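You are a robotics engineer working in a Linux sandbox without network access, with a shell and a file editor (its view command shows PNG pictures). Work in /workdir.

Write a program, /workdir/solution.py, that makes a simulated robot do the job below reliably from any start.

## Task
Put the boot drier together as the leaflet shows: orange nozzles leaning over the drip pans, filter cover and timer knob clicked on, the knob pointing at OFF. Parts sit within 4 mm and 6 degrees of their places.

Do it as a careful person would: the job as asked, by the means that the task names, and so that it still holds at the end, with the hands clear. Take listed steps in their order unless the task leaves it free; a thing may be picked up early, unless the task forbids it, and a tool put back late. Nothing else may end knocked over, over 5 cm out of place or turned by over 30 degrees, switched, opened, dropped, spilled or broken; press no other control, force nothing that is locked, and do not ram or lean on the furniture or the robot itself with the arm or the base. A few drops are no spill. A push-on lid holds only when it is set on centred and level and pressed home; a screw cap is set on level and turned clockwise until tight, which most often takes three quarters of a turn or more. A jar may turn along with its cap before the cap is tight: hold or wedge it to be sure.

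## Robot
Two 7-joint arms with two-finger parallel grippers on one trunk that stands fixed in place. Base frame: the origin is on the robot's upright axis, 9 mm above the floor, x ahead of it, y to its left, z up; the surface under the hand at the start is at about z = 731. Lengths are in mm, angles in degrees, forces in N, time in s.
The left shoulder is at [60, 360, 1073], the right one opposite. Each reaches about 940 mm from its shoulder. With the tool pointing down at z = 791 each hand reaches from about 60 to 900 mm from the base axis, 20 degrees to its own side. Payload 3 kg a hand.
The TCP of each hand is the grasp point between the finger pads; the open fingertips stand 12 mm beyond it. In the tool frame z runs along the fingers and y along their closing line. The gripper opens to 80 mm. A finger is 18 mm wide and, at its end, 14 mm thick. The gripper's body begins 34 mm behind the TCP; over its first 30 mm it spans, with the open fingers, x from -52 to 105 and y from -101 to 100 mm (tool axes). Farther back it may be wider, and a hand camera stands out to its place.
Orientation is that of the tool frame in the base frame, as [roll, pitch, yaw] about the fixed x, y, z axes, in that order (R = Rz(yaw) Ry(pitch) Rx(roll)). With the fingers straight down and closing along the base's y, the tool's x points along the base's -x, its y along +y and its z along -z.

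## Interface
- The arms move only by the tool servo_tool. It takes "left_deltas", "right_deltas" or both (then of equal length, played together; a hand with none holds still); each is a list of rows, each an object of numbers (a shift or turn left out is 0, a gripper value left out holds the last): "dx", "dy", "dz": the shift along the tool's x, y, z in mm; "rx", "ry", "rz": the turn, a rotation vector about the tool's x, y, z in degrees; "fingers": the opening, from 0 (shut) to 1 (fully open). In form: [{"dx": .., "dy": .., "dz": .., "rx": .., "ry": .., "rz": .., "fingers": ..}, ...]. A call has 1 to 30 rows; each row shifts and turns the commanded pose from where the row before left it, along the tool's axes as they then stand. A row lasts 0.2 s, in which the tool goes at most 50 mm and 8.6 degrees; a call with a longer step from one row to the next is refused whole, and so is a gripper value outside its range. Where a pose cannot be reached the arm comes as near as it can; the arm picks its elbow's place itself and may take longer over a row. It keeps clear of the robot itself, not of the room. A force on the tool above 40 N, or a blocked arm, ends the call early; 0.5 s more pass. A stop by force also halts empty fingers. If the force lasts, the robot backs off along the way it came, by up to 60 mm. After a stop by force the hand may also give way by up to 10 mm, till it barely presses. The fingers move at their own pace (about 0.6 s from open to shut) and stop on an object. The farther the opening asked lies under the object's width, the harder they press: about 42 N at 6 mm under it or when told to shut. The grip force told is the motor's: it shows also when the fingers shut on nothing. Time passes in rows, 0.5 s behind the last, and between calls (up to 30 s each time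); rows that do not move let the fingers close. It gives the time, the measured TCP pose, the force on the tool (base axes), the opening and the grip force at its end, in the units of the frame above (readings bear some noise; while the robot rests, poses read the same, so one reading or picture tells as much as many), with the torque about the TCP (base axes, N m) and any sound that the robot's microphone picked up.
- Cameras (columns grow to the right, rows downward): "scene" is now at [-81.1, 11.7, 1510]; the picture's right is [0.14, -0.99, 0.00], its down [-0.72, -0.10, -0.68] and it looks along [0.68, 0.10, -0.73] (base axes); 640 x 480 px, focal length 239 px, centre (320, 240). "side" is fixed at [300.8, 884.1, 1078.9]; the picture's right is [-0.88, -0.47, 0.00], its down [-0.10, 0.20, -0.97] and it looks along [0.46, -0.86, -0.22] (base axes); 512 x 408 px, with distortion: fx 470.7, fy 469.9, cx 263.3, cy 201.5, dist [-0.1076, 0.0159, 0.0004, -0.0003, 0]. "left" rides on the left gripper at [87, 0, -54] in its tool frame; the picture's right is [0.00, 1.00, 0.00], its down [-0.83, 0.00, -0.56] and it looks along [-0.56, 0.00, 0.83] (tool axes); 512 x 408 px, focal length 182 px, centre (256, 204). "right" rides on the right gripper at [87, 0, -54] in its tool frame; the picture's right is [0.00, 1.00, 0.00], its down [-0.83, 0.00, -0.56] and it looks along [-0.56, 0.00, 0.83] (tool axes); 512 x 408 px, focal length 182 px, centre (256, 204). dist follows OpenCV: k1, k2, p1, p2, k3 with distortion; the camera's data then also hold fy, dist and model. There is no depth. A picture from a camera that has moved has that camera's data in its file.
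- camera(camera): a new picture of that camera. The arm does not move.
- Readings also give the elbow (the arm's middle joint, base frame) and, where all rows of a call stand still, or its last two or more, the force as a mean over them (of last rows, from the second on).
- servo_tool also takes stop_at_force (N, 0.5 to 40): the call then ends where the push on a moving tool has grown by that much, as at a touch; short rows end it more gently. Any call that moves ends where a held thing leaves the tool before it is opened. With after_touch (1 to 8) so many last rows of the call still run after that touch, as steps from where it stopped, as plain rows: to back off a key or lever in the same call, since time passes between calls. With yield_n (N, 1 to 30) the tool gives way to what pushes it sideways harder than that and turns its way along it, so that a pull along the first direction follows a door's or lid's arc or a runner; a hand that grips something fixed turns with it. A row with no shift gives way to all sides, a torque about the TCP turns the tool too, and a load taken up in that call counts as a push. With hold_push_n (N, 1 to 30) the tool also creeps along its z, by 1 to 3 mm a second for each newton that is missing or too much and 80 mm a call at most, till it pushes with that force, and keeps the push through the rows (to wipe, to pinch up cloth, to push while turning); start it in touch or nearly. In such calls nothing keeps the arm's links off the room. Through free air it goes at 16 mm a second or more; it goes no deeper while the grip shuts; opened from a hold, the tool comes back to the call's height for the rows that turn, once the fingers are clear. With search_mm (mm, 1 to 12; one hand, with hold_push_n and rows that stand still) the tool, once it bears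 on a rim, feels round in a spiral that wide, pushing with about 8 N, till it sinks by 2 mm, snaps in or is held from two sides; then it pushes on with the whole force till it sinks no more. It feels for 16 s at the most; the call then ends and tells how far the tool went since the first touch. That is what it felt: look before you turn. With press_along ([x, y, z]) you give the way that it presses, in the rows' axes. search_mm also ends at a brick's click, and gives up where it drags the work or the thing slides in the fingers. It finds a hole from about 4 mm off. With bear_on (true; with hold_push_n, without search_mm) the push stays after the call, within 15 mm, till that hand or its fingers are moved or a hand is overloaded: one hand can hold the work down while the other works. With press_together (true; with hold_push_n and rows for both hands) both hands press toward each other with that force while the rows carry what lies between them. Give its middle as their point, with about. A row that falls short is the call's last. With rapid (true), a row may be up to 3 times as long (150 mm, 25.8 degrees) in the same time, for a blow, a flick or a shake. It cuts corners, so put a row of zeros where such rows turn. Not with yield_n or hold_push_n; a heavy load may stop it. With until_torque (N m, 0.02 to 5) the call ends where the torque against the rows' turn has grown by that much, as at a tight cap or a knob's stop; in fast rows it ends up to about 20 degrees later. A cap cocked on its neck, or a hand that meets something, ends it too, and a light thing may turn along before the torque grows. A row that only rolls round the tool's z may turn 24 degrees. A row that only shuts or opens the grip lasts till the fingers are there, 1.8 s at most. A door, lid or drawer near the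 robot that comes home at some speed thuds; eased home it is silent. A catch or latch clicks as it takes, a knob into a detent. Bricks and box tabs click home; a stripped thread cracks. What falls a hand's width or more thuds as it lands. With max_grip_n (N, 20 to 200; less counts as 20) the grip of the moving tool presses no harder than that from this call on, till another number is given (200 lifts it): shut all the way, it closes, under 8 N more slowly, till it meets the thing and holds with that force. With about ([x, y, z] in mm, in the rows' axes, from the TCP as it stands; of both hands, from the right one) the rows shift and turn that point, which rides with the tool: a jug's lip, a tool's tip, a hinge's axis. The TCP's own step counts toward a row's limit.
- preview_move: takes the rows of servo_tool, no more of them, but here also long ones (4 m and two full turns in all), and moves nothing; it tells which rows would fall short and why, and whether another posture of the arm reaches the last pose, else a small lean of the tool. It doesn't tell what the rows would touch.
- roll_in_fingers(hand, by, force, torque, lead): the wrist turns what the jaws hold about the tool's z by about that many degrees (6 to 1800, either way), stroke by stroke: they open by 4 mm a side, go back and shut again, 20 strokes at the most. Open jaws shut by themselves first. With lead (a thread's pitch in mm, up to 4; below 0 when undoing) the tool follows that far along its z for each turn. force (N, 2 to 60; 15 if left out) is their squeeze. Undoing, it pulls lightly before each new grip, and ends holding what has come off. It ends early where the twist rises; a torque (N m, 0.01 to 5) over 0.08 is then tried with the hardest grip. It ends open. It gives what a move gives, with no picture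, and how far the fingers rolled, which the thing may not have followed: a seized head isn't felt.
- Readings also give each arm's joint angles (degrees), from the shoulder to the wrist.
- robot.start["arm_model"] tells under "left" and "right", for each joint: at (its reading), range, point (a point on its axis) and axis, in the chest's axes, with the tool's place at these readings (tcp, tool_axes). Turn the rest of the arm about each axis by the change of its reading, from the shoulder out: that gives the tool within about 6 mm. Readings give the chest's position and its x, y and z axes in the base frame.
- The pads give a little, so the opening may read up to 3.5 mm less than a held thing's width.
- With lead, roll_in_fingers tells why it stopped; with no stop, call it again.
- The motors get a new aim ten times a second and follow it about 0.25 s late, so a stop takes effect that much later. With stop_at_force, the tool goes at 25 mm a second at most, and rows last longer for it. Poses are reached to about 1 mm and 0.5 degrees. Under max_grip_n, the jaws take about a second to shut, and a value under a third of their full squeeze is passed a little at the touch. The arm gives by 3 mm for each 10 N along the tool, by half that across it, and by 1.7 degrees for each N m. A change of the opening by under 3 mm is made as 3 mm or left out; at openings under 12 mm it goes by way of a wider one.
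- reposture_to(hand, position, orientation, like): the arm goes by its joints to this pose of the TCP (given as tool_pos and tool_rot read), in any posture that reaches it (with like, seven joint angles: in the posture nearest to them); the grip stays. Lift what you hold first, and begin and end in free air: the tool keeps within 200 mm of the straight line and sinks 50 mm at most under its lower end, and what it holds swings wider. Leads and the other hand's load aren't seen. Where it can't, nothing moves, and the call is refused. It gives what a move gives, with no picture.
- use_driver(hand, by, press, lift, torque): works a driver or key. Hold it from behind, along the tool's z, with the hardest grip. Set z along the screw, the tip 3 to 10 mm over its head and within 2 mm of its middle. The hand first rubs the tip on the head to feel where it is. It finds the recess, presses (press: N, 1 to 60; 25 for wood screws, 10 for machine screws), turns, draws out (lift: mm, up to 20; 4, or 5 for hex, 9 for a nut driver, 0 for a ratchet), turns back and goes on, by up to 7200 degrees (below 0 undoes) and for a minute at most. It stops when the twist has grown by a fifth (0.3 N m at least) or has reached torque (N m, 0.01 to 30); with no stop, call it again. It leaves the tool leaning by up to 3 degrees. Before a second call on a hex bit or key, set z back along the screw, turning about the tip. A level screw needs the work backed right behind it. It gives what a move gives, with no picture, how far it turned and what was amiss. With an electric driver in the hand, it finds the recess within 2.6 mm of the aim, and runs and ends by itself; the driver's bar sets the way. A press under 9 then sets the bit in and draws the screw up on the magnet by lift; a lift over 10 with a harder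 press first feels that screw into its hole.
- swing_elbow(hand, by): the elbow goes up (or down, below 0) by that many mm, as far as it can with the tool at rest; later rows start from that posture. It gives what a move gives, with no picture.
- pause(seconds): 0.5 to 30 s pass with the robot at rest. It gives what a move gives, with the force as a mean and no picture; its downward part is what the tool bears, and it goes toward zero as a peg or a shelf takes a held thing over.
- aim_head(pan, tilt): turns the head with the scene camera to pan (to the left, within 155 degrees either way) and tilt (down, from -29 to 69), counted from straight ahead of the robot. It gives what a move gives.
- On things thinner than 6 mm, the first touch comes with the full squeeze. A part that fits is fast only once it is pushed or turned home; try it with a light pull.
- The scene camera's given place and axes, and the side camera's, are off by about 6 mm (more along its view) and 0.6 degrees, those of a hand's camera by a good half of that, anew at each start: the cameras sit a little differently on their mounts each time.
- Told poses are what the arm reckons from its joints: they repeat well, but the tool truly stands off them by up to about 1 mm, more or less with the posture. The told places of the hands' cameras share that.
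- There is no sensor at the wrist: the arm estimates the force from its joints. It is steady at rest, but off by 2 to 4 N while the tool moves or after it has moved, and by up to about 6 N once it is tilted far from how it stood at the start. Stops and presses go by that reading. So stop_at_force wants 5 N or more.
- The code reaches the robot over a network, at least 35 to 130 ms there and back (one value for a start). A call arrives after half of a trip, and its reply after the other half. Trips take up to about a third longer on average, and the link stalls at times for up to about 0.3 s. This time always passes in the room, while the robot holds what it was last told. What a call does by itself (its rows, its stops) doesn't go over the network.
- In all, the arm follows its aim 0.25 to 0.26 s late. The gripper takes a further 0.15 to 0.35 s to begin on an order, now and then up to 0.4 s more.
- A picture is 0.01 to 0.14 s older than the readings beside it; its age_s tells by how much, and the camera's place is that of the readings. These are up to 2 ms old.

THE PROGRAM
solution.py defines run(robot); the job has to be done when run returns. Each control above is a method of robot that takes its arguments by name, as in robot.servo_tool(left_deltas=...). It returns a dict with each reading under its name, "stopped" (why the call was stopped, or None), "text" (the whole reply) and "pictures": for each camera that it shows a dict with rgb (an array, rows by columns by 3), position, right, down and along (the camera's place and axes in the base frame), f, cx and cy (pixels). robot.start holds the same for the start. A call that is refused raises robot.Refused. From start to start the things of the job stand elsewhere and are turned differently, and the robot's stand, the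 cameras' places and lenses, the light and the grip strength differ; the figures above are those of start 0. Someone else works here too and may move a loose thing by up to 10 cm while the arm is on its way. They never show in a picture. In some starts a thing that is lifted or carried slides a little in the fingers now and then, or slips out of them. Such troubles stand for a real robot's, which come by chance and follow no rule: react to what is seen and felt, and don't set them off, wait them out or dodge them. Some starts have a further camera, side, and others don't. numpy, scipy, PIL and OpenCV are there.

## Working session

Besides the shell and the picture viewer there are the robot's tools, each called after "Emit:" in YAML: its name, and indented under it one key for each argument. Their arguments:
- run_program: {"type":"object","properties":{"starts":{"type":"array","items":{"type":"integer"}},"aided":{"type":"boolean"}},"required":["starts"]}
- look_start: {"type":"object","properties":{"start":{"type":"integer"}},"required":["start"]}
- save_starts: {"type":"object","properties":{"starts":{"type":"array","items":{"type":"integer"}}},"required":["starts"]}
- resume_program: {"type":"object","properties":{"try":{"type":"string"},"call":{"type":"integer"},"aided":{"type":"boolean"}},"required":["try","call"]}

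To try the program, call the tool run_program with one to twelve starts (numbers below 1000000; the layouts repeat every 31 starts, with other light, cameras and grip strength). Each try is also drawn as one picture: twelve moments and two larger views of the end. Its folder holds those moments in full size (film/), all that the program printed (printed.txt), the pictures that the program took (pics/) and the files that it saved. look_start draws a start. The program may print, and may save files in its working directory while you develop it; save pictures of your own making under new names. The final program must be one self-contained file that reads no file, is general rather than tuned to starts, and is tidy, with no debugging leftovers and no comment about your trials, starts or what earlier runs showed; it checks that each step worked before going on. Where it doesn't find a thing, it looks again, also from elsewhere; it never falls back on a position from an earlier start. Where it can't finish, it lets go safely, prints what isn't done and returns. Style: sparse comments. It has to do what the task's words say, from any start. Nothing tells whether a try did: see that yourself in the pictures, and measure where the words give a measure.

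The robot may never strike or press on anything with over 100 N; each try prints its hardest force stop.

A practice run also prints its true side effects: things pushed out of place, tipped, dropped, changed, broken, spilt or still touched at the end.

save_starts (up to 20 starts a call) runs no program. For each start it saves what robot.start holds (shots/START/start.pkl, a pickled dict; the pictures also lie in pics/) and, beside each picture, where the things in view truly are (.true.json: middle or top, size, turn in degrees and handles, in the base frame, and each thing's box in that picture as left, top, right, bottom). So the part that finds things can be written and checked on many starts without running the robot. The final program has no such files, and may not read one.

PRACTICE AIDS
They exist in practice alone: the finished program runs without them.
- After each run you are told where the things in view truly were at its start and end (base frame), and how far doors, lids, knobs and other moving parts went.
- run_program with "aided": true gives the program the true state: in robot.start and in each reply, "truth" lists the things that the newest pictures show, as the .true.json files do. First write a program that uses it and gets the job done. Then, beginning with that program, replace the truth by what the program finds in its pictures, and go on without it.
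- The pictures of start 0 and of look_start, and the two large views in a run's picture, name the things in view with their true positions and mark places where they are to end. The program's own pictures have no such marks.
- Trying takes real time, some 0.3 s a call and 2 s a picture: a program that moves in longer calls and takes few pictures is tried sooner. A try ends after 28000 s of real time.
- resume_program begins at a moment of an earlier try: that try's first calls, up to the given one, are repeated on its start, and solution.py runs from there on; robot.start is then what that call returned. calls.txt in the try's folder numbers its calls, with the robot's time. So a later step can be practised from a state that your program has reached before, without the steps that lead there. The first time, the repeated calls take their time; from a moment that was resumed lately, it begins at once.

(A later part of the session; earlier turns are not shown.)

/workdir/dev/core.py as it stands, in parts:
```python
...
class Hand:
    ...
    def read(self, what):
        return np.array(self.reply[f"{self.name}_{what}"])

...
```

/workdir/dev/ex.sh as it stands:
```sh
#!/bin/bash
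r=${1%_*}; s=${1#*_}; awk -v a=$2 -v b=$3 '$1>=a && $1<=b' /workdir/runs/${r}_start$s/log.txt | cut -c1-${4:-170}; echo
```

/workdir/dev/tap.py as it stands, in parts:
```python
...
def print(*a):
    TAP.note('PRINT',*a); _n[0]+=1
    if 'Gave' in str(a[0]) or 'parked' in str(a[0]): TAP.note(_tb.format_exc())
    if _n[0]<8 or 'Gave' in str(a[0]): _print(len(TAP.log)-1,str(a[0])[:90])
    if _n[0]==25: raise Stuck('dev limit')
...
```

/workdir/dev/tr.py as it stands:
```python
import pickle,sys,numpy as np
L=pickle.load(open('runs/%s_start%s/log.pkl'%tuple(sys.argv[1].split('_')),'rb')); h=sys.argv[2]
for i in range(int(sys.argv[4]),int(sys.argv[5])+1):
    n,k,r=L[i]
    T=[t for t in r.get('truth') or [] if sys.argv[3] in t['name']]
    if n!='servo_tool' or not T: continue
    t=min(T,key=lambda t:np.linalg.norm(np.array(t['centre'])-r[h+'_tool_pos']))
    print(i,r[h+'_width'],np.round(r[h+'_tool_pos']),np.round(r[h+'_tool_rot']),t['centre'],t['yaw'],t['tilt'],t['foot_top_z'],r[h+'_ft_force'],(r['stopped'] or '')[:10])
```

Emit:
run_program:
  starts: [384,385,386,387,388,389,390,391,392,393,394,395]
  aided: true

```text
start 384: the program ran to its end; ended at 916 s after 487 calls; force stops 0; side effects: none; picture: runs/037_start384/film.png
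truly, at the start (base frame, mm): drier unit middle [816.0, 1.0, 769.0], turned -179.0 degrees; boot duct middle [717.0, 384.0, 782.0], turned 47.0 degrees; boot nozzle middle [681.0, 187.0, 779.0], turned 165.0 degrees; glove duct middle [547.0, 299.0, 762.0], turned -174.0 degrees; glove paddle middle [803.0, 278.0, 780.0], turned -32.0 degrees; drip pan middle [346.0, 99.0, 743.0], turned -148.0 degrees; boot duct middle [573.0, -343.0, 782.0], turned 76.0 degrees; boot nozzle middle [647.0, -251.0, 779.0], turned 131.0 degrees; glove duct middle [633.0, -115.0, 762.0], turned -69.0 degrees; glove paddle middle [533.0, -281.0, 780.0], turned -8.0 degrees; drip pan middle [524.0, -129.0, 743.0], turned 4.0 degrees; air filter middle [506.0, 113.0, 745.0], turned -73.0 degrees; cedar block middle [522.0, 11.0, 747.0], turned 1.0 degrees; filter cover middle [599.0, -39.0, 748.0], turned 42.0 degrees; timer knob middle [447.0, -138.0, 744.0], turned 89.0 degrees; leaflet middle [886.0, -387.0, 867.0], turned -106.0 degrees
truly, at the end (base frame, mm): drier unit middle [722.0, -5.0, 769.0], turned 177.0 degrees; boot duct middle [610.0, -47.0, 834.0], turned 177.0 degrees; boot nozzle middle [830.0, -45.0, 909.0], turned 176.0 degrees; glove duct middle [681.0, -57.0, 814.0], turned 177.0 degrees; glove paddle middle [680.0, -57.0, 872.0], turned 177.0 degrees; drip pan middle [829.0, 27.0, 796.0], turned -3.0 degrees; boot duct middle [829.0, -59.0, 834.0], turned -3.0 degrees; boot nozzle middle [610.0, -33.0, 909.0], turned 178.0 degrees; glove duct middle [757.0, -60.0, 814.0], turned 177.0 degrees; glove paddle middle [757.0, -61.0, 872.0], turned -3.0 degrees; drip pan middle [619.0, 39.0, 796.0], turned -3.0 degrees; air filter middle [754.0, 36.0, 800.0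], turned -3.0 degrees; cedar block middle [722.0, -13.0, 800.0], turned -97.0 degrees; filter cover middle [754.0, 36.0, 801.0], turned 177.0 degrees; timer knob middle [684.0, 43.0, 797.0], turned 176.0 degrees; splash guard middle [523.0, -940.0, 745.0], turned -94.0 degrees
178 the cedar block isn't where it was

start 385: the program ran to its end; ended at 728 s after 390 calls; force stops 0; side effects: none; picture: runs/037_start385/film.png
truly, at the start (base frame, mm): drier unit middle [644.0, 141.0, 773.0], turned -92.0 degrees; boot duct middle [574.0, 367.0, 785.0], turned -80.0 degrees; boot nozzle middle [783.0, 444.0, 782.0], turned -23.0 degrees; glove duct middle [573.0, -57.0, 765.0], turned -25.0 degrees; glove paddle middle [418.0, 156.0, 783.0], turned -3.0 degrees; drip pan middle [461.0, 406.0, 746.0], turned -22.0 degrees; boot duct middle [562.0, -169.0, 785.0], turned -150.0 degrees; boot nozzle middle [739.0, -135.0, 782.0], turned -133.0 degrees; glove duct middle [763.0, -50.0, 765.0], turned -8.0 degrees; glove paddle middle [517.0, -277.0, 783.0], turned 36.0 degrees; drip pan middle [466.0, -48.0, 746.0], turned -63.0 degrees; air filter middle [405.0, 305.0, 748.0], turned 24.0 degrees; cedar block middle [630.0, -221.0, 750.0], turned 22.0 degrees; filter cover middle [496.0, 172.0, 751.0], turned 166.0 degrees; timer knob middle [664.0, -54.0, 747.0], turned 42.0 degrees
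truly, at the end (base frame, mm): drier unit middle [644.0, 141.0, 773.0], turned -92.0 degrees; boot duct middle [697.0, 249.0, 838.0], turned 88.0 degrees; boot nozzle middle [683.0, 250.0, 912.0], turned -92.0 degrees; glove duct middle [700.0, 177.0, 818.0], turned 88.0 degrees; glove paddle middle [700.0, 177.0, 875.0], turned 87.0 degrees; drip pan middle [610.0, 248.0, 799.0], turned -92.0 degrees; boot duct middle [688.0, 30.0, 838.0], turned 88.0 degrees; boot nozzle middle [674.0, 30.0, 912.0], turned -92.0 degrees; glove duct middle [697.0, 101.0, 818.0], turned -92.0 degrees; glove paddle middle [698.0, 100.0, 875.0], turned 88.0 degrees; drip pan middle [603.0, 38.0, 799.0], turned 88.0 degrees; air filter middle [603.0, 173.0, 802.0], turned -93.0 degrees; cedar block middle [653.0, 141.0, 803.0], turned -154.0 degrees; filter cover middle [604.0, 173.0, 804.0], turned 88.0 degrees; timer knob middle [597.0, 103.0, 800.0], turned -93.0 degrees; splash guard middle [591.0, -826.0, 748.0], turned -88.0 degrees

start 386: the program ran to its end; ended at 939 s after 478 calls; force stops 0; side effects: none; picture: runs/037_start386/film.png
truly, at the start (base frame, mm): drier unit middle [813.0, -54.0, 772.0], turned 8.0 degrees; boot duct middle [470.0, 9.0, 785.0], turned -86.0 degrees; boot nozzle middle [788.0, 191.0, 782.0], turned 43.0 degrees; glove duct middle [700.0, 230.0, 765.0], turned -18.0 degrees; glove paddle middle [511.0, 186.0, 783.0], turned -148.0 degrees; drip pan middle [681.0, 117.0, 746.0], turned -80.0 degrees; boot duct middle [710.0, -257.0, 785.0], turned -3.0 degrees; boot nozzle middle [633.0, -411.0, 782.0], turned -76.0 degrees; glove duct middle [780.0, -294.0, 765.0], turned -31.0 degrees; glove paddle middle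 [759.0, -344.0, 783.0], turned 2.0 degrees; drip pan middle [392.0, -242.0, 746.0], turned -64.0 degrees; air filter middle [608.0, -17.0, 748.0], turned 151.0 degrees; cedar block middle [593.0, -226.0, 750.0], turned 60.0 degrees; filter cover middle [523.0, -186.0, 751.0], turned 52.0 degrees; timer knob middle [570.0, -511.0, 747.0], turned -121.0 degrees
truly, at the end (base frame, mm): drier unit middle [752.0, -47.0, 772.0], turned 9.0 degrees; boot duct middle [854.0, 17.0, 837.0], turned 9.0 degrees; boot nozzle middle [638.0, -30.0, 912.0], turned 9.0 degrees; glove duct middle [781.0, 12.0, 817.0], turned -171.0 degrees; glove paddle middle [781.0, 12.0, 875.0], turned 9.0 degrees; drip pan middle [654.0, -100.0, 799.0], turned 9.0 degrees; boot duct middle [636.0, -17.0, 837.0], turned -171.0 degrees; boot nozzle middle [856.0, 3.0, 912.0], turned 9.0 degrees; glove duct middle [706.0, 1.0, 817.0], turned 9.0 degrees; glove paddle middle [706.0, 1.0, 875.0], turned 8.0 degrees; drip pan middle [861.0, -69.0, 799.0], turned -171.0 degrees; air filter middle [729.0, -93.0, 802.0], turned -171.0 degrees; cedar block middle [751.0, -39.0, 803.0], turned 121.0 degrees; filter cover middle [729.0, -93.0, 804.0], turned 9.0 degrees; timer knob middle [799.0, -87.0, 800.0], turned 9.0 degrees
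256 the glove duct is held across its corners

start 387: the program ran to its end; ended at 923 s after 462 calls; force stops 0; side effects: none; picture: runs/037_start387/film.png
truly, at the start (base frame, mm): drier unit middle [730.0, 46.0, 766.0], turned -93.0 degrees; boot duct middle [935.0, 94.0, 778.0], turned -59.0 degrees; boot nozzle middle [709.0, 369.0, 775.0], turned -21.0 degrees; glove duct middle [716.0, 248.0, 758.0], turned -89.0 degrees; glove paddle middle [891.0, 212.0, 776.0], turned -157.0 degrees; drip pan middle [555.0, 269.0, 739.0], turned 70.0 degrees; boot duct middle [821.0, -251.0, 778.0], turned -100.0 degrees; boot nozzle middle [869.0, -151.0, 775.0], turned -172.0 degrees; glove duct middle [786.0, -186.0, 758.0], turned 59.0 degrees; glove paddle middle [597.0, -192.0, 776.0], turned 107.0 degrees; drip pan middle [706.0, -207.0, 739.0], turned -9.0 degrees; air filter middle [482.0, 142.0, 741.0], turned 5.0 degrees; cedar block middle [546.0, -145.0, 743.0], turned 172.0 degrees; filter cover middle [557.0, 114.0, 744.0], turned -96.0 degrees; timer knob middle [617.0, -301.0, 740.0], turned 147.0 degrees
truly, at the end (base frame, mm): drier unit middle [728.0, 46.0, 766.0], turned -92.0 degrees; boot duct middle [780.0, 154.0, 831.0], turned 88.0 degrees; boot nozzle middle [766.0, 154.0, 905.0], turned -92.0 degrees; glove duct middle [784.0, 81.0, 811.0], turned -92.0 degrees; glove paddle middle [784.0, 81.0, 868.0], turned 87.0 degrees; drip pan middle [694.0, 152.0, 792.0], turned 87.0 degrees; boot duct middle [771.0, -66.0, 831.0], turned -92.0 degrees; boot nozzle middle [758.0, -65.0, 905.0], turned -92.0 degrees; glove duct middle [781.0, 5.0, 811.0], turned 88.0 degrees; glove paddle middle [781.0, 5.0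, 868.0], turned 88.0 degrees; drip pan middle [686.0, -58.0, 792.0], turned 89.0 degrees; air filter middle [687.0, 78.0, 795.0], turned 88.0 degrees; cedar block middle [736.0, 45.0, 796.0], turned 177.0 degrees; filter cover middle [687.0, 77.0, 797.0], turned -92.0 degrees; timer knob middle [680.0, 8.0, 793.0], turned -92.0 degrees; splash guard middle [596.0, -846.0, 741.0], turned -94.0 degrees
90 things have changed round the timer knob
251 the boot duct is held across its corners
292 the glove paddle doesn't sit as it should

start 388: the program ran to its end; ended at 1257 s after 664 calls; force stops 0; side effects: none; picture: runs/037_start388/film.png
truly, at the start (base frame, mm): drier unit middle [752.0, 51.0, 768.0], turned -87.0 degrees; boot duct middle [407.0, 237.0, 780.0], turned -4.0 degrees; boot nozzle middle [906.0, 213.0, 778.0], turned -128.0 degrees; glove duct middle [487.0, 224.0, 760.0], turned -5.0 degrees; glove paddle middle [560.0, 426.0, 779.0], turned 31.0 degrees; drip pan middle [616.0, 270.0, 742.0], turned 31.0 degrees; boot duct middle [608.0, -143.0, 780.0], turned 18.0 degrees; boot nozzle middle [691.0, -312.0, 778.0], turned 31.0 degrees; glove duct middle [476.0, 10.0, 760.0], turned 133.0 degrees; glove paddle middle [780.0, -186.0, 779.0], turned 140.0 degrees; drip pan middle [428.0, -70.0, 742.0], turned 26.0 degrees; air filter middle [587.0, 119.0, 744.0], turned -7.0 degrees; cedar block middle [472.0, 84.0, 746.0], turned -51.0 degrees; filter cover middle [610.0, 40.0, 747.0], turned 54.0 degrees; timer knob middle [487.0, -216.0, 743.0], turned -99.0 degrees
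truly, at the end (base frame, mm): drier unit middle [752.0, 51.0, 768.0], turned -87.0 degrees; boot duct middle [794.0, 163.0, 833.0], turned 94.0 degrees; boot nozzle middle [780.0, 162.0, 908.0], turned -86.0 degrees; glove duct middle [804.0, 92.0, 813.0], turned 93.0 degrees; glove paddle middle [804.0, 92.0, 871.0], turned 93.0 degrees; drip pan middle [720.0, -57.0, 795.0], turned 93.0 degrees; boot duct middle [806.0, -56.0, 833.0], turned -87.0 degrees; boot nozzle middle [792.0, -56.0, 908.0], turned -87.0 degrees; glove duct middle [808.0, 16.0, 813.0], turned -87.0 degrees; glove paddle middle [808.0, 15.0, 871.0], turned -87.0 degrees; drip pan middle [708.0, 154.0, 795.0], turned 93.0 degrees; air filter middle [708.0, 79.0, 799.0], turned -87.0 degrees; cedar block middle [760.0, 52.0, 799.0], turned 14.0 degrees; filter cover middle [708.0, 78.0, 800.0], turned 93.0 degrees; timer knob middle [708.0, 8.0, 796.0], turned -86.0 degrees; splash guard middle [674.0, -877.0, 744.0], turned -86.0 degrees
87 things have changed round the timer knob
241 the glove paddle left the fingers
264 the glove paddle left the fingers
288 the glove paddle left the fingers
311 the glove paddle left the fingers
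361 the glove paddle left the fingers
573 the boot nozzle left the fingers

start 389: the program ran to its end; ended at 963 s after 540 calls; force stops 0; side effects: none; picture: runs/037_start389/film.png
truly, at the start (base frame, mm): drier unit middle [689.0, 422.0, 783.0], turned -79.0 degrees; boot duct middle [870.0, 591.0, 795.0], turned 176.0 degrees; boot nozzle middle [590.0, 682.0, 792.0], turned 180.0 degrees; glove duct middle [522.0, 276.0, 775.0], turned 141.0 degrees; glove paddle middle [390.0, 416.0, 793.0], turned 143.0 degrees; drip pan middle [394.0, 583.0, 756.0], turned -156.0 degrees; boot duct middle [898.0, 150.0, 795.0], turned -100.0 degrees; boot nozzle middle [787.0, 217.0, 792.0], turned -8.0 degrees; glove duct middle [707.0, 190.0, 775.0], turned 109.0 degrees; glove paddle middle [850.0, 352.0, 793.0], turned 159.0 degrees; drip pan middle [614.0, 186.0, 756.0], turned 92.0 degrees; air filter middle [508.0, 580.0, 758.0], turned 65.0 degrees; cedar block middle [662.0, 39.0, 760.0], turned 145.0 degrees; filter cover middle [538.0, 447.0, 761.0], turned 168.0 degrees; timer knob middle [458.0, 172.0, 757.0], turned -2.0 degrees
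truly, at the end (base frame, mm): drier unit middle [687.0, 422.0, 783.0], turned -78.0 degrees; boot duct middle [711.0, 539.0, 848.0], turned 102.0 degrees; boot nozzle middle [698.0, 536.0, 922.0], turned -78.0 degrees; glove duct middle [732.0, 470.0, 828.0], turned 103.0 degrees; glove paddle middle [748.0, 396.0, 885.0], turned -78.0 degrees; drip pan middle [628.0, 517.0, 809.0], turned 102.0 degrees; boot duct middle [757.0, 324.0, 848.0], turned -78.0 degrees; boot nozzle middle [743.0, 321.0, 922.0], turned -78.0 degrees; glove duct middle [748.0, 396.0, 828.0], turned 102.0 degrees; glove paddle middle [732.0, 470.0, 885.0], turned 103.0 degrees; drip pan middle [671.0, 311.0, 809.0], turned -78.0 degrees; air filter middle [640.0, 443.0, 812.0], turned 102.0 degrees; cedar block middle [695.0, 424.0, 813.0], turned -52.0 degrees; filter cover middle [639.0, 442.0, 814.0], turned 102.0 degrees; timer knob middle [650.0, 373.0, 810.0], turned -78.0 degrees; pot stand middle [804.0, -666.0, 782.0], turned -79.0 degrees
42 the air filter left the fingers
154 things have changed round the timer knob
420 the arm was stopped on its way

start 390: the program ran to its end; ended at 1264 s after 652 calls; force stops 0; side effects: none; picture: runs/037_start390/film.png
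truly, at the start (base frame, mm): drier unit middle [818.0, -42.0, 780.0], turned -177.0 degrees; boot duct middle [579.0, 103.0, 792.0], turned 110.0 degrees; boot nozzle middle [749.0, 148.0, 790.0], turned -96.0 degrees; glove duct middle [662.0, 257.0, 772.0], turned 9.0 degrees; glove paddle middle [667.0, 329.0, 791.0], turned -29.0 degrees; drip pan middle [469.0, 113.0, 754.0], turned 46.0 degrees; boot duct middle [423.0, -299.0, 792.0], turned -75.0 degrees; boot nozzle middle [694.0, -388.0, 790.0], turned 128.0 degrees; glove duct middle [491.0, -161.0, 772.0], turned 173.0 degrees; glove paddle middle [484.0, -358.0, 791.0], turned 107.0 degrees; drip pan middle [596.0, -243.0, 754.0], turned -145.0 degrees; air filter middle [487.0, -91.0, 756.0], turned -139.0 degrees; cedar block middle [768.0, -207.0, 758.0], turned -40.0 degrees; filter cover middle [576.0, -116.0, 759.0], turned -13.0 degrees; timer knob middle [618.0, -388.0, 755.0], turned -91.0 degrees
truly, at the end (base frame, mm): drier unit middle [677.0, -14.0, 780.0], turned 180.0 degrees; boot duct middle [787.0, -62.0, 845.0], turned 0.0 degrees; boot nozzle middle [567.0, -49.0, 920.0], turned 179.0 degrees; glove duct middle [638.0, -68.0, 825.0], turned 0.0 degrees; glove paddle middle [638.0, -69.0, 883.0], turned 0.0 degrees; drip pan middle [573.0, 24.0, 807.0], turned 0.0 degrees; boot duct middle [567.0, -62.0, 845.0], turned -1.0 degrees; boot nozzle middle [787.0, -48.0, 920.0], turned 180.0 degrees; glove duct middle [715.0, -68.0, 825.0], turned 0.0 degrees; glove paddle middle [715.0, -68.0, 883.0], turned -180.0 degrees; drip pan middle [783.0, 23.0, 807.0], turned 0.0 degrees; air filter middle [707.0, 28.0, 809.0], turned 0.0 degrees; cedar block middle [677.0, -22.0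, 811.0], turned 86.0 degrees; filter cover middle [707.0, 28.0, 812.0], turned 180.0 degrees; timer knob middle [637.0, 32.0, 808.0], turned 179.0 degrees; splash guard middle [549.0, -984.0, 756.0], turned -93.0 degrees
39 the filter cover left the fingers
87 the drier unit isn't where it was
270 the glove duct left the fingers
298 the glove duct left the fingers
520 the boot nozzle left the fingers
564 the boot nozzle left the fingers
600 the boot nozzle doesn't sit as it should

start 391: the program ran to its end; ended at 1075 s after 547 calls; force stops 0; side effects: none; picture: runs/037_start391/film.png
truly, at the start (base frame, mm): drier unit middle [718.0, 128.0, 767.0], turned -93.0 degrees; boot duct middle [767.0, 325.0, 779.0], turned -57.0 degrees; boot nozzle middle [786.0, 409.0, 777.0], turned -4.0 degrees; glove duct middle [877.0, 311.0, 759.0], turned 45.0 degrees; glove paddle middle [505.0, 244.0, 778.0], turned 165.0 degrees; drip pan middle [460.0, 358.0, 741.0], turned -32.0 degrees; boot duct middle [658.0, -148.0, 779.0], turned -103.0 degrees; boot nozzle middle [748.0, -155.0, 777.0], turned 94.0 degrees; glove duct middle [873.0, 72.0, 759.0], turned 52.0 degrees; glove paddle middle [662.0, -272.0, 778.0], turned 70.0 degrees; drip pan middle [557.0, -31.0, 741.0], turned 125.0 degrees; air filter middle [567.0, 171.0, 743.0], turned -50.0 degrees; cedar block middle [426.0, -192.0, 745.0], turned -128.0 degrees; filter cover middle [562.0, 58.0, 746.0], turned -96.0 degrees; timer knob middle [530.0, -115.0, 742.0], turned -84.0 degrees; leaflet middle [981.0, -195.0, 865.0], turned -101.0 degrees
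truly, at the end (base frame, mm): drier unit middle [718.0, 128.0, 767.0], turned -93.0 degrees; boot duct middle [773.0, 235.0, 832.0], turned -93.0 degrees; boot nozzle middle [759.0, 236.0, 907.0], turned -93.0 degrees; glove duct middle [770.0, 87.0, 812.0], turned -94.0 degrees; glove paddle middle [775.0, 163.0, 870.0], turned 86.0 degrees; drip pan middle [687.0, 236.0, 794.0], turned -93.0 degrees; boot duct middle [759.0, 16.0, 832.0], turned -94.0 degrees; boot nozzle middle [746.0, 17.0, 907.0], turned -94.0 degrees; glove duct middle [775.0, 163.0, 812.0], turned 86.0 degrees; glove paddle middle [770.0, 88.0, 870.0], turned -93.0 degrees; drip pan middle [674.0, 25.0, 794.0], turned 87.0 degrees; air filter middle [678.0, 161.0, 798.0], turned -94.0 degrees; cedar block middle [727.0, 128.0, 798.0], turned 90.0 degrees; filter cover middle [678.0, 161.0, 799.0], turned -93.0 degrees; timer knob middle [670.0, 91.0, 795.0], turned -92.0 degrees; splash guard middle [570.0, -835.0, 743.0], turned -94.0 degrees
217 the glove duct is held across its corners
264 the glove duct isn't where it was
284 the glove duct is held across its corners
313 the glove duct left the fingers
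329 the glove duct isn't where it was

start 392: the program ran to its end; ended at 655 s after 378 calls; force stops 0; side effects: none; picture: runs/037_start392/film.png
truly, at the start (base frame, mm): drier unit middle [668.0, 86.0, 784.0], turned -83.0 degrees; boot duct middle [841.0, 382.0, 797.0], turned 106.0 degrees; boot nozzle middle [630.0, 493.0, 794.0], turned 179.0 degrees; glove duct middle [471.0, 256.0, 777.0], turned -51.0 degrees; glove paddle middle [623.0, 372.0, 795.0], turned 39.0 degrees; drip pan middle [544.0, 301.0, 758.0], turned 93.0 degrees; boot duct middle [843.0, 178.0, 797.0], turned 153.0 degrees; boot nozzle middle [630.0, -141.0, 794.0], turned -74.0 degrees; glove duct middle [515.0, 27.0, 777.0], turned 102.0 degrees; glove paddle middle [689.0, -328.0, 795.0], turned -29.0 degrees; drip pan middle [492.0, -56.0, 758.0], turned -13.0 degrees; air filter middle [627.0, 292.0, 760.0], turned -64.0 degrees; cedar block middle [767.0, -109.0, 762.0], turned -77.0 degrees; filter cover middle [445.0, 156.0, 763.0], turned 20.0 degrees; timer knob middle [538.0, -206.0, 759.0], turned -110.0 degrees
truly, at the end (base frame, mm): drier unit middle [668.0, 86.0, 784.0], turned -83.0 degrees; boot duct middle [728.0, -17.0, 849.0], turned 97.0 degrees; boot nozzle middle [690.0, 200.0, 924.0], turned -84.0 degrees; glove duct middle [726.0, 54.0, 829.0], turned 96.0 degrees; glove paddle middle [718.0, 130.0, 887.0], turned 96.0 degrees; drip pan middle [619.0, 187.0, 811.0], turned 97.0 degrees; boot duct middle [703.0, 201.0, 849.0], turned 97.0 degrees; boot nozzle middle [714.0, -19.0, 924.0], turned -83.0 degrees; glove duct middle [718.0, 130.0, 829.0], turned -83.0 degrees; glove paddle middle [726.0, 54.0, 887.0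], turned -84.0 degrees; drip pan middle [642.0, -22.0, 811.0], turned 97.0 degrees; cedar block middle [676.0, 88.0, 815.0], turned -28.0 degrees; filter cover middle [623.0, 111.0, 816.0], turned 97.0 degrees; timer knob middle [627.0, 41.0, 812.0], turned -83.0 degrees; splash guard middle [669.0, -818.0, 760.0], turned -86.0 degrees; pot stand middle [661.0, -979.0, 784.0], turned -86.0 degrees

start 393: the program ran to its end; ended at 914 s after 504 calls; force stops 0; side effects: none; picture: runs/037_start393/film.png
truly, at the start (base frame, mm): drier unit middle [721.0, 23.0, 778.0], turned -96.0 degrees; boot duct middle [627.0, 360.0, 790.0], turned -117.0 degrees; boot nozzle middle [826.0, 255.0, 787.0], turned -112.0 degrees; glove duct middle [556.0, 316.0, 770.0], turned -127.0 degrees; glove paddle middle [906.0, 178.0, 788.0], turned 76.0 degrees; drip pan middle [707.0, 317.0, 751.0], turned 43.0 degrees; boot duct middle [852.0, -311.0, 790.0], turned -124.0 degrees; boot nozzle middle [742.0, -258.0, 787.0], turned -161.0 degrees; glove duct middle [839.0, -111.0, 770.0], turned -7.0 degrees; glove paddle middle [670.0, -305.0, 788.0], turned -99.0 degrees; drip pan middle [660.0, -196.0, 751.0], turned -20.0 degrees; air filter middle [572.0, 155.0, 753.0], turned -107.0 degrees; cedar block middle [450.0, -213.0, 755.0], turned 47.0 degrees; filter cover middle [547.0, -12.0, 757.0], turned 144.0 degrees; timer knob middle [556.0, -106.0, 752.0], turned 31.0 degrees
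truly, at the end (base frame, mm): drier unit middle [721.0, 23.0, 778.0], turned -96.0 degrees; boot duct middle [780.0, 127.0, 843.0], turned -96.0 degrees; boot nozzle middle [767.0, 128.0, 917.0], turned -96.0 degrees; glove duct middle [779.0, 55.0, 823.0], turned -96.0 degrees; glove paddle middle [779.0, 55.0, 880.0], turned 84.0 degrees; drip pan middle [672.0, -78.0, 804.0], turned 84.0 degrees; boot duct middle [757.0, -92.0, 843.0], turned -97.0 degrees; boot nozzle middle [743.0, -90.0, 917.0], turned -96.0 degrees; glove duct middle [771.0, -21.0, 823.0], turned 84.0 degrees; glove paddle middle [771.0, -21.0, 880.0], turned -95.0 degrees; drip pan middle [695.0, 132.0, 804.0], turned -96.0 degrees; air filter middle [682.0, 57.0, 808.0], turned -96.0 degrees; cedar block middle [729.0, 22.0, 808.0], turned 130.0 degrees; filter cover middle [682.0, 57.0, 810.0], turned 84.0 degrees; timer knob middle [671.0, -12.0, 806.0], turned -96.0 degrees; splash guard middle [526.0, -864.0, 753.0], turned -99.0 degrees
379 the boot duct left the fingers
405 the boot duct left the fingers

start 394: the program ran to its end; ended at 745 s after 402 calls; force stops 0; side effects: none; picture: runs/037_start394/film.png
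truly, at the start (base frame, mm): drier unit middle [694.0, 85.0, 768.0], turned -89.0 degrees; boot duct middle [628.0, 316.0, 781.0], turned -76.0 degrees; boot nozzle middle [827.0, 335.0, 778.0], turned -128.0 degrees; glove duct middle [838.0, 119.0, 761.0], turned 129.0 degrees; glove paddle middle [691.0, 415.0, 779.0], turned 26.0 degrees; drip pan middle [526.0, 272.0, 742.0], turned -135.0 degrees; boot duct middle [617.0, -135.0, 781.0], turned -74.0 degrees; boot nozzle middle [726.0, -306.0, 778.0], turned 16.0 degrees; glove duct middle [434.0, -79.0, 761.0], turned -118.0 degrees; glove paddle middle [526.0, -164.0, 779.0], turned -115.0 degrees; drip pan middle [807.0, -142.0, 742.0], turned -23.0 degrees; air filter middle [473.0, 176.0, 744.0], turned 87.0 degrees; cedar block middle [396.0, -192.0, 746.0], turned -115.0 degrees; filter cover middle [507.0, 32.0, 747.0], turned -128.0 degrees; timer knob middle [565.0, -259.0, 743.0], turned -2.0 degrees
truly, at the end (base frame, mm): drier unit middle [694.0, 85.0, 768.0], turned -89.0 degrees; boot duct middle [740.0, 196.0, 833.0], turned 91.0 degrees; boot nozzle middle [726.0, 196.0, 908.0], turned -89.0 degrees; glove duct middle [749.0, 48.0, 813.0], turned 91.0 degrees; glove paddle middle [748.0, 124.0, 871.0], turned 91.0 degrees; drip pan middle [655.0, 190.0, 795.0], turned 91.0 degrees; boot duct middle [743.0, -24.0, 833.0], turned -89.0 degrees; boot nozzle middle [729.0, -24.0, 908.0], turned -89.0 degrees; glove duct middle [748.0, 124.0, 813.0], turned -89.0 degrees; glove paddle middle [749.0, 47.0, 871.0], turned -89.0 degrees; drip pan middle [658.0, -21.0, 795.0], turned 91.0 degrees; air filter middle [652.0, 114.0, 797.0], turned -89.0 degrees; cedar block middle [702.0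, 85.0, 799.0], turned 126.0 degrees; filter cover middle [652.0, 114.0, 800.0], turned -89.0 degrees; timer knob middle [648.0, 44.0, 796.0], turned -88.0 degrees; splash guard middle [547.0, -861.0, 744.0], turned -95.0 degrees
148 the drip pan isn't where it was

start 395: the program ran to its end; ended at 720 s after 390 calls; force stops 0; side effects: none; picture: runs/037_start395/film.png
truly, at the start (base frame, mm): drier unit middle [762.0, -34.0, 775.0], turned -77.0 degrees; boot duct middle [864.0, 167.0, 787.0], turned 27.0 degrees; boot nozzle middle [837.0, 271.0, 785.0], turned -73.0 degrees; glove duct middle [746.0, 374.0, 767.0], turned -49.0 degrees; glove paddle middle [748.0, 208.0, 786.0], turned 96.0 degrees; drip pan middle [551.0, 171.0, 749.0], turned 122.0 degrees; boot duct middle [828.0, -394.0, 787.0], turned 15.0 degrees; boot nozzle middle [764.0, -248.0, 785.0], turned -14.0 degrees; glove duct middle [553.0, -230.0, 767.0], turned -45.0 degrees; glove paddle middle [585.0, -365.0, 786.0], turned -70.0 degrees; drip pan middle [648.0, -262.0, 749.0], turned -180.0 degrees; air filter middle [571.0, 4.0, 751.0], turned -89.0 degrees; cedar block middle [645.0, -144.0, 753.0], turned 101.0 degrees; filter cover middle [531.0, -124.0, 754.0], turned 146.0 degrees; timer knob middle [692.0, -381.0, 750.0], turned -17.0 degrees
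truly, at the end (base frame, mm): drier unit middle [763.0, -34.0, 775.0], turned -77.0 degrees; boot duct middle [784.0, 84.0, 840.0], turned -77.0 degrees; boot nozzle middle [771.0, 81.0, 915.0], turned -78.0 degrees; glove duct middle [807.0, 15.0, 820.0], turned 103.0 degrees; glove paddle middle [807.0, 15.0, 878.0], turned 102.0 degrees; drip pan middle [701.0, 60.0, 802.0], turned 103.0 degrees; boot duct middle [834.0, -130.0, 840.0], turned 103.0 degrees; boot nozzle middle [821.0, -133.0, 915.0], turned -77.0 degrees; glove duct middle [824.0, -59.0, 820.0], turned 103.0 degrees; glove paddle middle [824.0, -59.0, 878.0], turned 103.0 degrees; drip pan middle [749.0, -146.0, 802.0], turned -77.0 degrees; air filter middle [715.0, -15.0, 805.0], turned -77.0 degrees; cedar block middle [770.0, -33.0, 806.0], turned 94.0 degrees; filter cover middle [715.0, -14.0, 807.0], turned 103.0 degrees; timer knob middle [727.0, -84.0, 803.0], turned -76.0 degrees
85 things have changed round the timer knob
```

```bash
cd /workdir && export OMP_NUM_THREADS=1; python dev/ev.py 037 2>&1 | grep calls | cut -c1-220; dev/ex.sh 037_388 228 365 140 | grep "CARRY\|PRINT\|grip\|!"
```

```text
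037_start384 488 calls 916.4 s 19 carries 6 slid? 16 ['timer knob 0.5 z0.7 y-1 t0']
037_start385 391 calls 727.5 s 14 carries 3 slid? 16 ['timer knob 0.5 z0.7 y-1 t0']
037_start386 479 calls 938.7 s 18 carries 9 slid? 15 ['timer knob 0.9 z0.7 y0 t0']
037_start387 463 calls 922.5 s 17 carries 13 slid? 16 ['timer knob 0.7 z0.7 y0 t0']
037_start388 665 calls 1256.8 s 26 carries 11 slid? 16 ['timer knob 0.7 z0.7 y1 t0']
037_start389 541 calls 963.2 s 21 carries 7 slid? 16 ['air filter 0.5 z-1.3 y0 t3', 'timer knob 0.4 z0.7 y0 t0']
037_start390 653 calls 1264.2 s 25 carries 8 slid? 16 ['timer knob 0.0 z0.7 y-1 t0']
037_start391 548 calls 1074.6 s 21 carries 7 slid? 16 ['timer knob 0.5 z0.7 y1 t0']
037_start392 379 calls 655.0 s 14 carries 8 slid? 16 ['timer knob 0.4 z0.7 y0 t0']
037_start393 505 calls 914.0 s 19 carries 9 slid? 16 ['timer knob 0.1 z1.7 y0 t0']
037_start394 403 calls 744.5 s 15 carries 7 slid? 16 ['timer knob 0.7 z0.7 y1 t0']
037_start395 391 calls 720.2 s 15 carries 5 slid? 15 ['timer knob 0.7 z0.7 y1 t0']
228 CARRY glove paddle right cost 24 w 48.0 60.0 at [ 780. -186.  778.] lean 15 15 seat [-0.  -1.7 72.2]
236    grip 47.0 31.0 [-2.5 -0.2  0.5]
240    ! thud 4 (right hand): the held thing left the tool; the commanded pose is now the
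241 PRINT the glove paddle left the fingers
254 CARRY glove paddle right cost 115 w 30.0 42.0 at [ 840. -194.  744.] lean 11 11 [460. -80. 744.] [-0.  -7.2 15.1]
259    grip 30.8 30.9 [-1.8 -0.4  1.3]
263    ! thud 5 (right hand): the held thing left the tool; the commanded pose is now the
264 PRINT the glove paddle left the fingers
277 CARRY glove paddle right cost 116 w 30.0 42.0 at [ 844. -185.  744.] lean 12 11 [ 460. -180.  744.] [-0.  -7.2 15.1]
282    grip 31.4 30.8 [-1.3 -0.7  0.6]
287    ! thud 16 (right hand): the held thing left the tool; the commanded pose is now th
288 PRINT the glove paddle left the fingers
304 CARRY glove paddle right cost 110 w 48.0 60.0 at [ 470. -199.  744.] lean 5 4 [460. -80. 744.] [-0. -5. 66.]
309    grip 47.4 30.6 [-1.4  0.9  1.3]
310    !  5 (right hand): the held thing left the tool; the commanded pose is now the
311 PRINT the glove paddle left the fingers
325 CARRY glove paddle right cost 79 w 48.0 60.0 at [ 462. -202.  744.] lean 49 45 [460. -80. 778.] [-0. -8. 74.]
330    grip 46.9 30.9 [-1.5  1.8  1. ]
345 CARRY glove paddle left cost 22 w 48.0 60.0 at [459. -81. 778.] lean 15 15 seat [-0.  -1.7 72.2]
355    grip 47.0 30.7 [ 1.3  1.9 -0.4]
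360    ! thud 14 (left hand): the held thing left the tool; the commanded pose is now the
361 PRINT the glove paddle left the fingers
```

```bash
cd /workdir && export OMP_NUM_THREADS=1; cat > dev/t71.py <<'E'
import glob,re,collections
T=collections.defaultdict(lambda:[0,0]); after=[0,0]; same=[0,0]; per=collections.Counter()
for d in sorted(glob.glob('runs/02[2-9]*')+glob.glob('runs/03*')):
    try: L=open(d+'/log.txt').read().split('\n')
    except: continue
    cur=None; seq=[]
    for l in L:
        m=re.search(r'CARRY (\w+ \w+) \w+ cost \S+ w (\S+)',l)
        if m: cur=[m[1],round(float(m[2])),0]; seq.append(cur)
        if 'left the fingers' in l and cur: cur[2]=1
    had=False
    for i,(n,w,x) in enumerate(seq):
        T[n,w][0]+=x; T[n,w][1]+=1
        if had:
            t=same if seq[i-1][2] and seq[i-1][0]==n else after
            t[0]+=x; t[1]+=1
        had|=bool(x)
    per[sum(x for _,_,x in seq)]+=1
for k in sorted(T): print(k,T[k],end='; ')
print(after,same,sorted(per.items()))
E
python dev/t71.py; python dev/tr.py 037_388 right 'glove paddle' 235 242 | cut -c1-150;  python dev/tr.py 037_388 right 'glove paddle' 258 264 | cut -c1-150
```

```text
('air filter', 22) [0, 2]; ('air filter', 30) [0, 44]; ('air filter', 50) [3, 70]; ('boot duct', 34) [1, 30]; ('boot duct', 44) [7, 183]; ('boot nozzle', 31) [4, 210]; ('boot nozzle', 34) [0, 5]; ('boot nozzle', 44) [1, 8]; ('cedar block', 26) [3, 100]; ('drier unit', 20) [0, 11]; ('drier unit', 24) [0, 6]; ('drip pan', 54) [1, 50]; ('drip pan', 64) [2, 155]; ('filter cover', 44) [2, 44]; ('filter cover', 64) [4, 79]; ('glove duct', 26) [6, 94]; ('glove duct', 30) [4, 128]; ('glove duct', 55) [0, 1]; ('glove paddle', 17) [6, 159]; ('glove paddle', 30) [2, 4]; ('glove paddle', 48) [6, 60]; ('timer knob', 30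) [2, 128]; [22, 270] [6, 51] [(0, 71), (1, 13), (2, 5), (3, 4), (4, 2), (5, 1), (6, 1)]
235 60.4 [ 779. -188.  806.] [-180.   15. -130.] [780.0, -186.0, 779.0] 140.0 0 [733.0, 825.0] [-2.4, -0.2, 0.5] 
236 47.0 [ 779. -188.  806.] [-180.   15. -130.] [780.0, -186.0, 779.0] 140.0 0 [733.0, 825.0] [-2.5, -0.2, 0.5] 
237 47.0 [ 778. -188.  830.] [-180.   15. -130.] [780.0, -187.0, 803.0] 140.0 0 [757.0, 849.0] [-0.1, 0.2, -0.1] 
240 5.5 [ 779. -188.  919.] [ 180.   15. -130.] [841.0, -194.0, 745.0] -59.0 94 [728.0, 761.0] [-0.8, -0.7, 0.1] stopped in
241 24.0 [ 779. -188.  919.] [ 180.   15. -130.] [841.0, -194.0, 744.0] -58.0 94 [728.0, 761.0] [-1.1, -0.9, 0.0] 
242 24.0 [ 779. -188.  956.] [ 180.   15. -130.] [841.0, -194.0, 744.0] -58.0 94 [728.0, 761.0] [-1.0, -1.8, -0.3] 
258 42.0 [ 817. -209.  753.] [-180.   11. -148.] [841.0, -194.0, 744.0] -58.0 94 [728.0, 761.0] [-1.8, -0.5, 1.3] 
259 30.8 [ 817. -209.  754.] [-180.   11. -148.] [841.0, -194.0, 744.0] -59.0 95 [728.0, 761.0] [-1.8, -0.4, 1.3] 
260 30.8 [ 817. -208.  778.] [-180.   11. -148.] [841.0, -194.0, 769.0] -59.0 95 [752.0, 786.0] [-1.7, -1.2, 0.4] 
263 0.0 [ 816. -209.  901.] [-180.   11. -148.] [846.0, -188.0, 745.0] -63.0 95 [727.0, 764.0] [-1.2, -0.7, -0.8] stopped in
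264 24.0 [ 816. -209.  901.] [-180.   11. -148.] [845.0, -185.0, 744.0] -66.0 94 [728.0, 761.0] [-1.3, -0.8, -0.5] 
```

```bash
cd /workdir && export OMP_NUM_THREADS=1; dev/ex.sh 037_391 205 335 150 | grep -v "FOUND \[\]" | grep -v "^2[3-9][0-9]    see \[-\?[ ]*0\.[01 ]"; dev/ex.sh 037_386 248 258 150; dev/ex.sh 037_387 243 252 150;  dev/ex.sh 037_389 408 425 150
```

```text
207    see [ 0.5  0.1 -0.4] U74 pa92 bd96 gd95 ce93 kn83 co90 no85
207    settle pa 2.0 0.4 True
207 CARRY glove duct left cost 63 w 26 53.0 at [873.  72. 758.] lean 30 30 seat [-6.   0.  52.4]
214    see [ 1.3  0.7 -0.7] U55 gd91 gd80
216    grip 36.0 34.8 [0.  1.3 0.3]
217 PRINT the glove duct is held across its corners
236    see [-0.2 -0.5 -1. ] U65 pa88 bd94 pa81 ce91 kn73 co89 gp95
236    FOUND [('gd', [493.0, 85.0, 758.0], [0.0, 0.0, 1.0], (1, 0))] missing [] 1.3s
236 CARRY glove duct left cost 16 w 30 42.0 at [493.  85. 758.] lean 0 0 seat [-0. -0. 46.]
240    see [ 1.  -1.  -2.4] pa95 kn47 gd96
242    grip 30.0 35.1 [ 0.1 -1.  -1.7]
249    see [-0.3 -0.7 -0.9] U88 pa98 pa98 ce94 kn84 co90 gd54 bd91 no92 gd90 ('held', [-0.0, 0.0, 0.1], [0.0, -0.0, -0.1])
252    see [-0.2 -0.7 -1. ] U89 pa97 ce88 kn78 co88 gd52 bd91 gd90 ('held', [0.1, -0.0, 0.1], [0.0, -0.0, -0.1])
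254    !  3 (left hand): it sank and bears again, or is held from two sides; the comm [-0.5, -0.4, -15.6]
255    push 17.5 -> 2.0 True [-8.5  4.1 14.6]
256    settle gd 0.0 0.0 True
260    see [-0.2 -0.6 -0.9] U91 pa95 ce89 kn85 co89 gd52 bd91 no93 gd97
260    settle gd 1.4 1.4 True
260 CARRY glove duct left cost 44 w 30 57.0 at [878. 312. 758.] lean 15 15 seat [-0.  -1.2 46.3]
264    see [0.4 0.1 1.4] gd50 bd98 no63
264 PRINT the glove duct isn't where it was
277    see [-0.4 -0.8 -1.4] U76 pa85 ce81 co88 bd92 no81 gd81
277    FOUND [('gd', [877.0, 311.0, 758.0], [0.0, 0.0, 1.0], (1, 0))] missing [] 1.3s
277 CARRY glove duct left cost 42 w 26 53.0 at [877. 311. 758.] lean 15 15 seat [-1.2  0.  46.3]
281    see [-0.4  0.3 -1.5] bd95 no71 gd94
283    grip 36.7 35.5 [ 0.6  1.3 -0.2]
284 PRINT the glove duct is held across its corners
303    see [-0.1 -0.7 -1.1] U65 pa94 bd89 pa96 ce92 kn76 co90 gp96 gd82
303    FOUND [('gd', [499.0, 82.0, 758.0], [0.0, 0.0, 1.0], (1, 0))] missing [] 1.2s
303    see [-0.1 -0.3 -0.2] U65 pa92 bd89 pa96 ce93 kn77 co90 gp96 gd95 gd93
303    see [-0.  -0.1 -0.1] U65 pa93 bd89 pa96 ce92 kn78 co90 gp96 gd90 gd93
303 CARRY glove duct left cost 16 w 30 42.0 at [499.  82. 758.] lean 0 0 seat [-0. -0. 46.]
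306    see [-0.   0.2 -2.5] pa89 bd95 gd92
308    grip 30.0 34.6 [-0.4  4.  -1.5]
311    see [-0.1  0.3 -0.5] bd98 gd74 ('held', [0.4, 0.1, 0.1], [-0.0, -0.0, -0.0])
312    !  3 (left hand): the held thing left the tool; the commanded pose is now the 
313 PRINT the glove duct left the fingers
326    see [-0.4 -0.8 -1.2] U66 pa92 bd88 pa96 ce93 kn75 co90 gp96 gd92
326    FOUND [('gd', [508.0, 135.0, 743.0], [-0.0, 1.0, -0.0], (2, 90))] missing [] 1.2s
326    see [-0.  -0.3 -0.1] U66 pa92 bd88 pa96 ce93 kn76 co90 gp97 gd93 gd81
326    see [-0.  -0.2 -0. ] U66 pa92 bd88 pa96 ce93 kn77 co91 gp97 gd94 gd81
326 CARRY glove duct left cost 69 w 30 42.0 at [509. 135. 743.] lean 15 15 [480. 100. 744.] [-0.  -7.2 11.1]
329    see [-0.3  0.9 -1. ] kn97 gp83 gd36
329 PRINT the glove duct isn't where it was

253    see [-0.2  0.9 -0.4] co92 bd64 kn98 gd76 no85 gp90
255    grip 38.2 33.9 [1.1 2.1 1.4]
256 PRINT the glove duct is held across its corners

248    see [ 0.7  0.7 -2.3] gp92 bd97 no60
250    grip 53.6 32.9 [-0.9 -1.1 -1.4]
251 PRINT the boot duct is held across its corners

408    push 9.4 -> 7.0 False [-2.8  2.9 28.5]
413    see [ 1.3 -0.6 -0.6] co82 bd88 pa89 ('held', [1.1, -0.3, -0.0], [0.2, 0.0, -0.2])
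415    !  3 (left hand): it sank and bears again, or is held from two sides; the comm [0.1, -0.8, -16.2]
418    push 25.0 -> 7.0 False [ 7.7  7.2 27.6]
420 PRINT the arm was stopped on its way
424    !  7 (left hand): the held thing left the tool; the commanded pose is now the 
```

```bash
cd /workdir && export OMP_NUM_THREADS=1; dev/ex.sh 037_389 384 470 170 | grep -v "FOUND \[\]"; python dev/tr.py 037_389 left 'boot duct' 400 428 | cut -c1-150
```

```text
385    grip 44.0 34.3 [0.  1.5 0.6]
388    see [0. 0. 0.] bd75 ('held', [-0.2, 0.1, 0.0], [-0.0, -0.0, 0.0])
392    see [1.1 0.6 0.1] U51 co61 bd88 pa67 ('held', [-0.1, 0.0, -0.0], [-0.0, -0.0, 0.0])
395    see [ 0.5 -0.9 -0.5] co78 bd90 pa92 ('held', [-0.1, 0.1, -0.0], [-0.0, -0.0, 0.0])
399    push 10.4 -> 9.7 False [-5.4  0.8 28.1]
404    see [-0.1 -1.5 -1. ] gp98 co82 bd88 pa94 ('held', [-0.4, -0.3, -0.0], [0.1, -0.0, -0.2])
408    push 9.4 -> 7.0 False [-2.8  2.9 28.5]
413    see [ 1.3 -0.6 -0.6] co82 bd88 pa89 ('held', [1.1, -0.3, -0.0], [0.2, 0.0, -0.2])
415    !  3 (left hand): it sank and bears again, or is held from two sides; the comm [0.1, -0.8, -16.2]
418    push 25.0 -> 7.0 False [ 7.7  7.2 27.6]
420 PRINT the arm was stopped on its way
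424    !  7 (left hand): the held thing left the tool; the commanded pose is now the 
439    see [-1.1  0.7  2.7] U58 pa82 co74 bd89 kn47
439    FOUND [('bd', [470.0, 166.0, 770.0], [-0.0, 1.0, 0.01], (1, 90))] missing [] 1.3s
439    see [-0.2 -0.2 -1.2] U58 pa81 co77 bd90 kn46 bd85
439    see [-0.4 -0.3 -0.2] U59 pa82 co77 bd90 kn46 bd86
439 CARRY boot duct left cost 44 w 34 46.0 at [470. 166. 770.] lean 45 45 [480. 160. 794.] [-0.  -8.6 88.6]
443    see [-0.8  0.7  1. ] bd93
445    grip 34.0 34.0 [0.5 2.3 1. ]
448    see [0. 0. 0.] bd93 ('held', [0.2, -0.1, -0.0], [0.0, 0.0, -0.0])
452    see [0. 0. 0.] bd89 ('held', [0.0, 0.0, -0.0], [0.0, 0.0, 0.0])
455    see [0. 0. 0.] bd85 ('held', [-0.0, 0.0, 0.0], [0.0, -0.0, -0.0])
460    see [ 0.3 -0.2  0.9] bd89
460 CARRY boot duct left cost 17 w 44 56.0 at [480. 160. 794.] lean 15 15 seat [-1.7  0.  86.3]
466    see [-0.9 -0.2 -1.6] bd93
468    grip 44.0 34.1 [-1.6  1.7  0.6]

400 43.3 [716. 541. 896.] [180.  14. 101.] [715.0, 539.0, 848.0] 101.0 0 [800.0, 895.0] [3.2, 4.5, -0.9] 
401 43.3 [715. 540. 914.] [-180.   15.  102.] [715.0, 537.0, 866.0] 102.0 1 [818.0, 914.0] [-1.1, 1.3, 0.2] 
402 43.3 [715. 543. 912.] [180.  15. 100.] [715.0, 540.0, 864.0] 100.0 1 [817.0, 912.0] [0.7, 0.1, 0.2] 
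405 43.3 [716. 543. 896.] [180.  15. 100.] [716.0, 540.0, 848.0] 100.0 1 [800.0, 896.0] [-0.3, 1.5, -1.0] stopped in
406 43.3 [715. 541. 894.] [179.  15. 103.] [715.0, 539.0, 848.0] 102.0 1 [800.0, 896.0] [0.0, 5.0, 8.4] 
407 43.3 [715. 541. 894.] [180.  15. 103.] [715.0, 539.0, 848.0] 102.0 0 [800.0, 895.0] [0.9, 4.8, 15.1] 
408 43.7 [716. 541. 893.] [179.  15. 103.] [715.0, 539.0, 848.0] 102.0 0 [800.0, 895.0] [-2.8, 2.9, 28.5] 
409 43.7 [714. 541. 894.] [179.  15. 104.] [714.0, 539.0, 848.0] 102.0 0 [800.0, 895.0] [4.4, 6.6, -5.1] 
410 43.7 [715. 540. 916.] [180.  16. 104.] [714.0, 537.0, 870.0] 103.0 1 [822.0, 918.0] [0.0, 3.1, -2.9] 
411 43.7 [715. 544. 914.] [180.  15. 100.] [715.0, 542.0, 868.0] 99.0 1 [820.0, 916.0] [1.7, 1.6, -0.6] 
414 43.7 [716. 543. 911.] [180.  15. 100.] [715.0, 541.0, 866.0] 99.0 1 [818.0, 914.0] [1.1, 2.7, -0.2] stopped in
415 43.3 [716. 541. 894.] [-180.   15.  102.] [715.0, 539.0, 848.0] 101.0 1 [800.0, 896.0] [1.9, 1.4, -0.3] stopped in
416 43.3 [711. 538. 894.] [178.  14. 103.] [712.0, 538.0, 849.0] 102.0 2 [800.0, 897.0] [11.6, 7.8, 7.0] 
417 43.3 [711. 539. 894.] [178.  14. 103.] [712.0, 538.0, 849.0] 102.0 2 [800.0, 897.0] [11.1, 7.0, 15.5] 
418 43.3 [712. 540. 893.] [178.  14. 103.] [712.0, 539.0, 848.0] 102.0 2 [800.0, 897.0] [7.7, 7.2, 27.6] 
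419 43.7 [709. 538. 895.] [178.  14. 103.] [710.0, 538.0, 849.0] 103.0 2 [801.0, 898.0] [8.3, 8.6, -3.8] 
420 43.3 [ 710.  537. 1077.] [180.  14. 104.] [711.0, 536.0, 1032.0] 103.0 1 [984.0, 1080.0] [-1.9, 1.9, -0.9] 
421 43.3 [456. 242. 926.] [180.  14.  14.] [455.0, 242.0, 881.0] 13.0 1 [833.0, 929.0] [0.8, 2.3, 0.2] 
422 43.3 [457. 242. 898.] [180.  14.  14.] [455.0, 241.0, 853.0] 13.0 1 [805.0, 901.0] [-1.0, 2.5, 0.8] 
423 43.3 [461. 243. 895.] [180.  14.  14.] [460.0, 242.0, 850.0] 13.0 1 [802.0, 898.0] [0.5, 2.4, -0.2] 
424 13.3 [460. 243. 869.] [180.  14.  14.] [470.0, 165.0, 769.0] 2.0 90 [747.0, 791.0] [0.8, 3.2, -0.6] stopped in
425 25.2 [460. 243. 870.] [180.  14.  14.] [470.0, 165.0, 769.0] 2.0 90 [747.0, 791.0] [0.8, 3.6, -0.8] 
426 25.2 [468. 245. 918.] [180.  14.  14.] [470.0, 165.0, 769.0] 2.0 90 [747.0, 791.0] [0.5, 2.2, -2.3] 
427 25.2 [467. 245. 971.] [180.  14.  14.] [470.0, 165.0, 769.0] 2.0 90 [747.0, 791.0] [0.3, 1.6, 0.0] 
428 79.5 [538. 221. 969.] [-180.    0.  -15.] [470.0, 165.0, 769.0] 2.0 90 [747.0, 791.0] [-1.5, 2.3, -0.5] 
```

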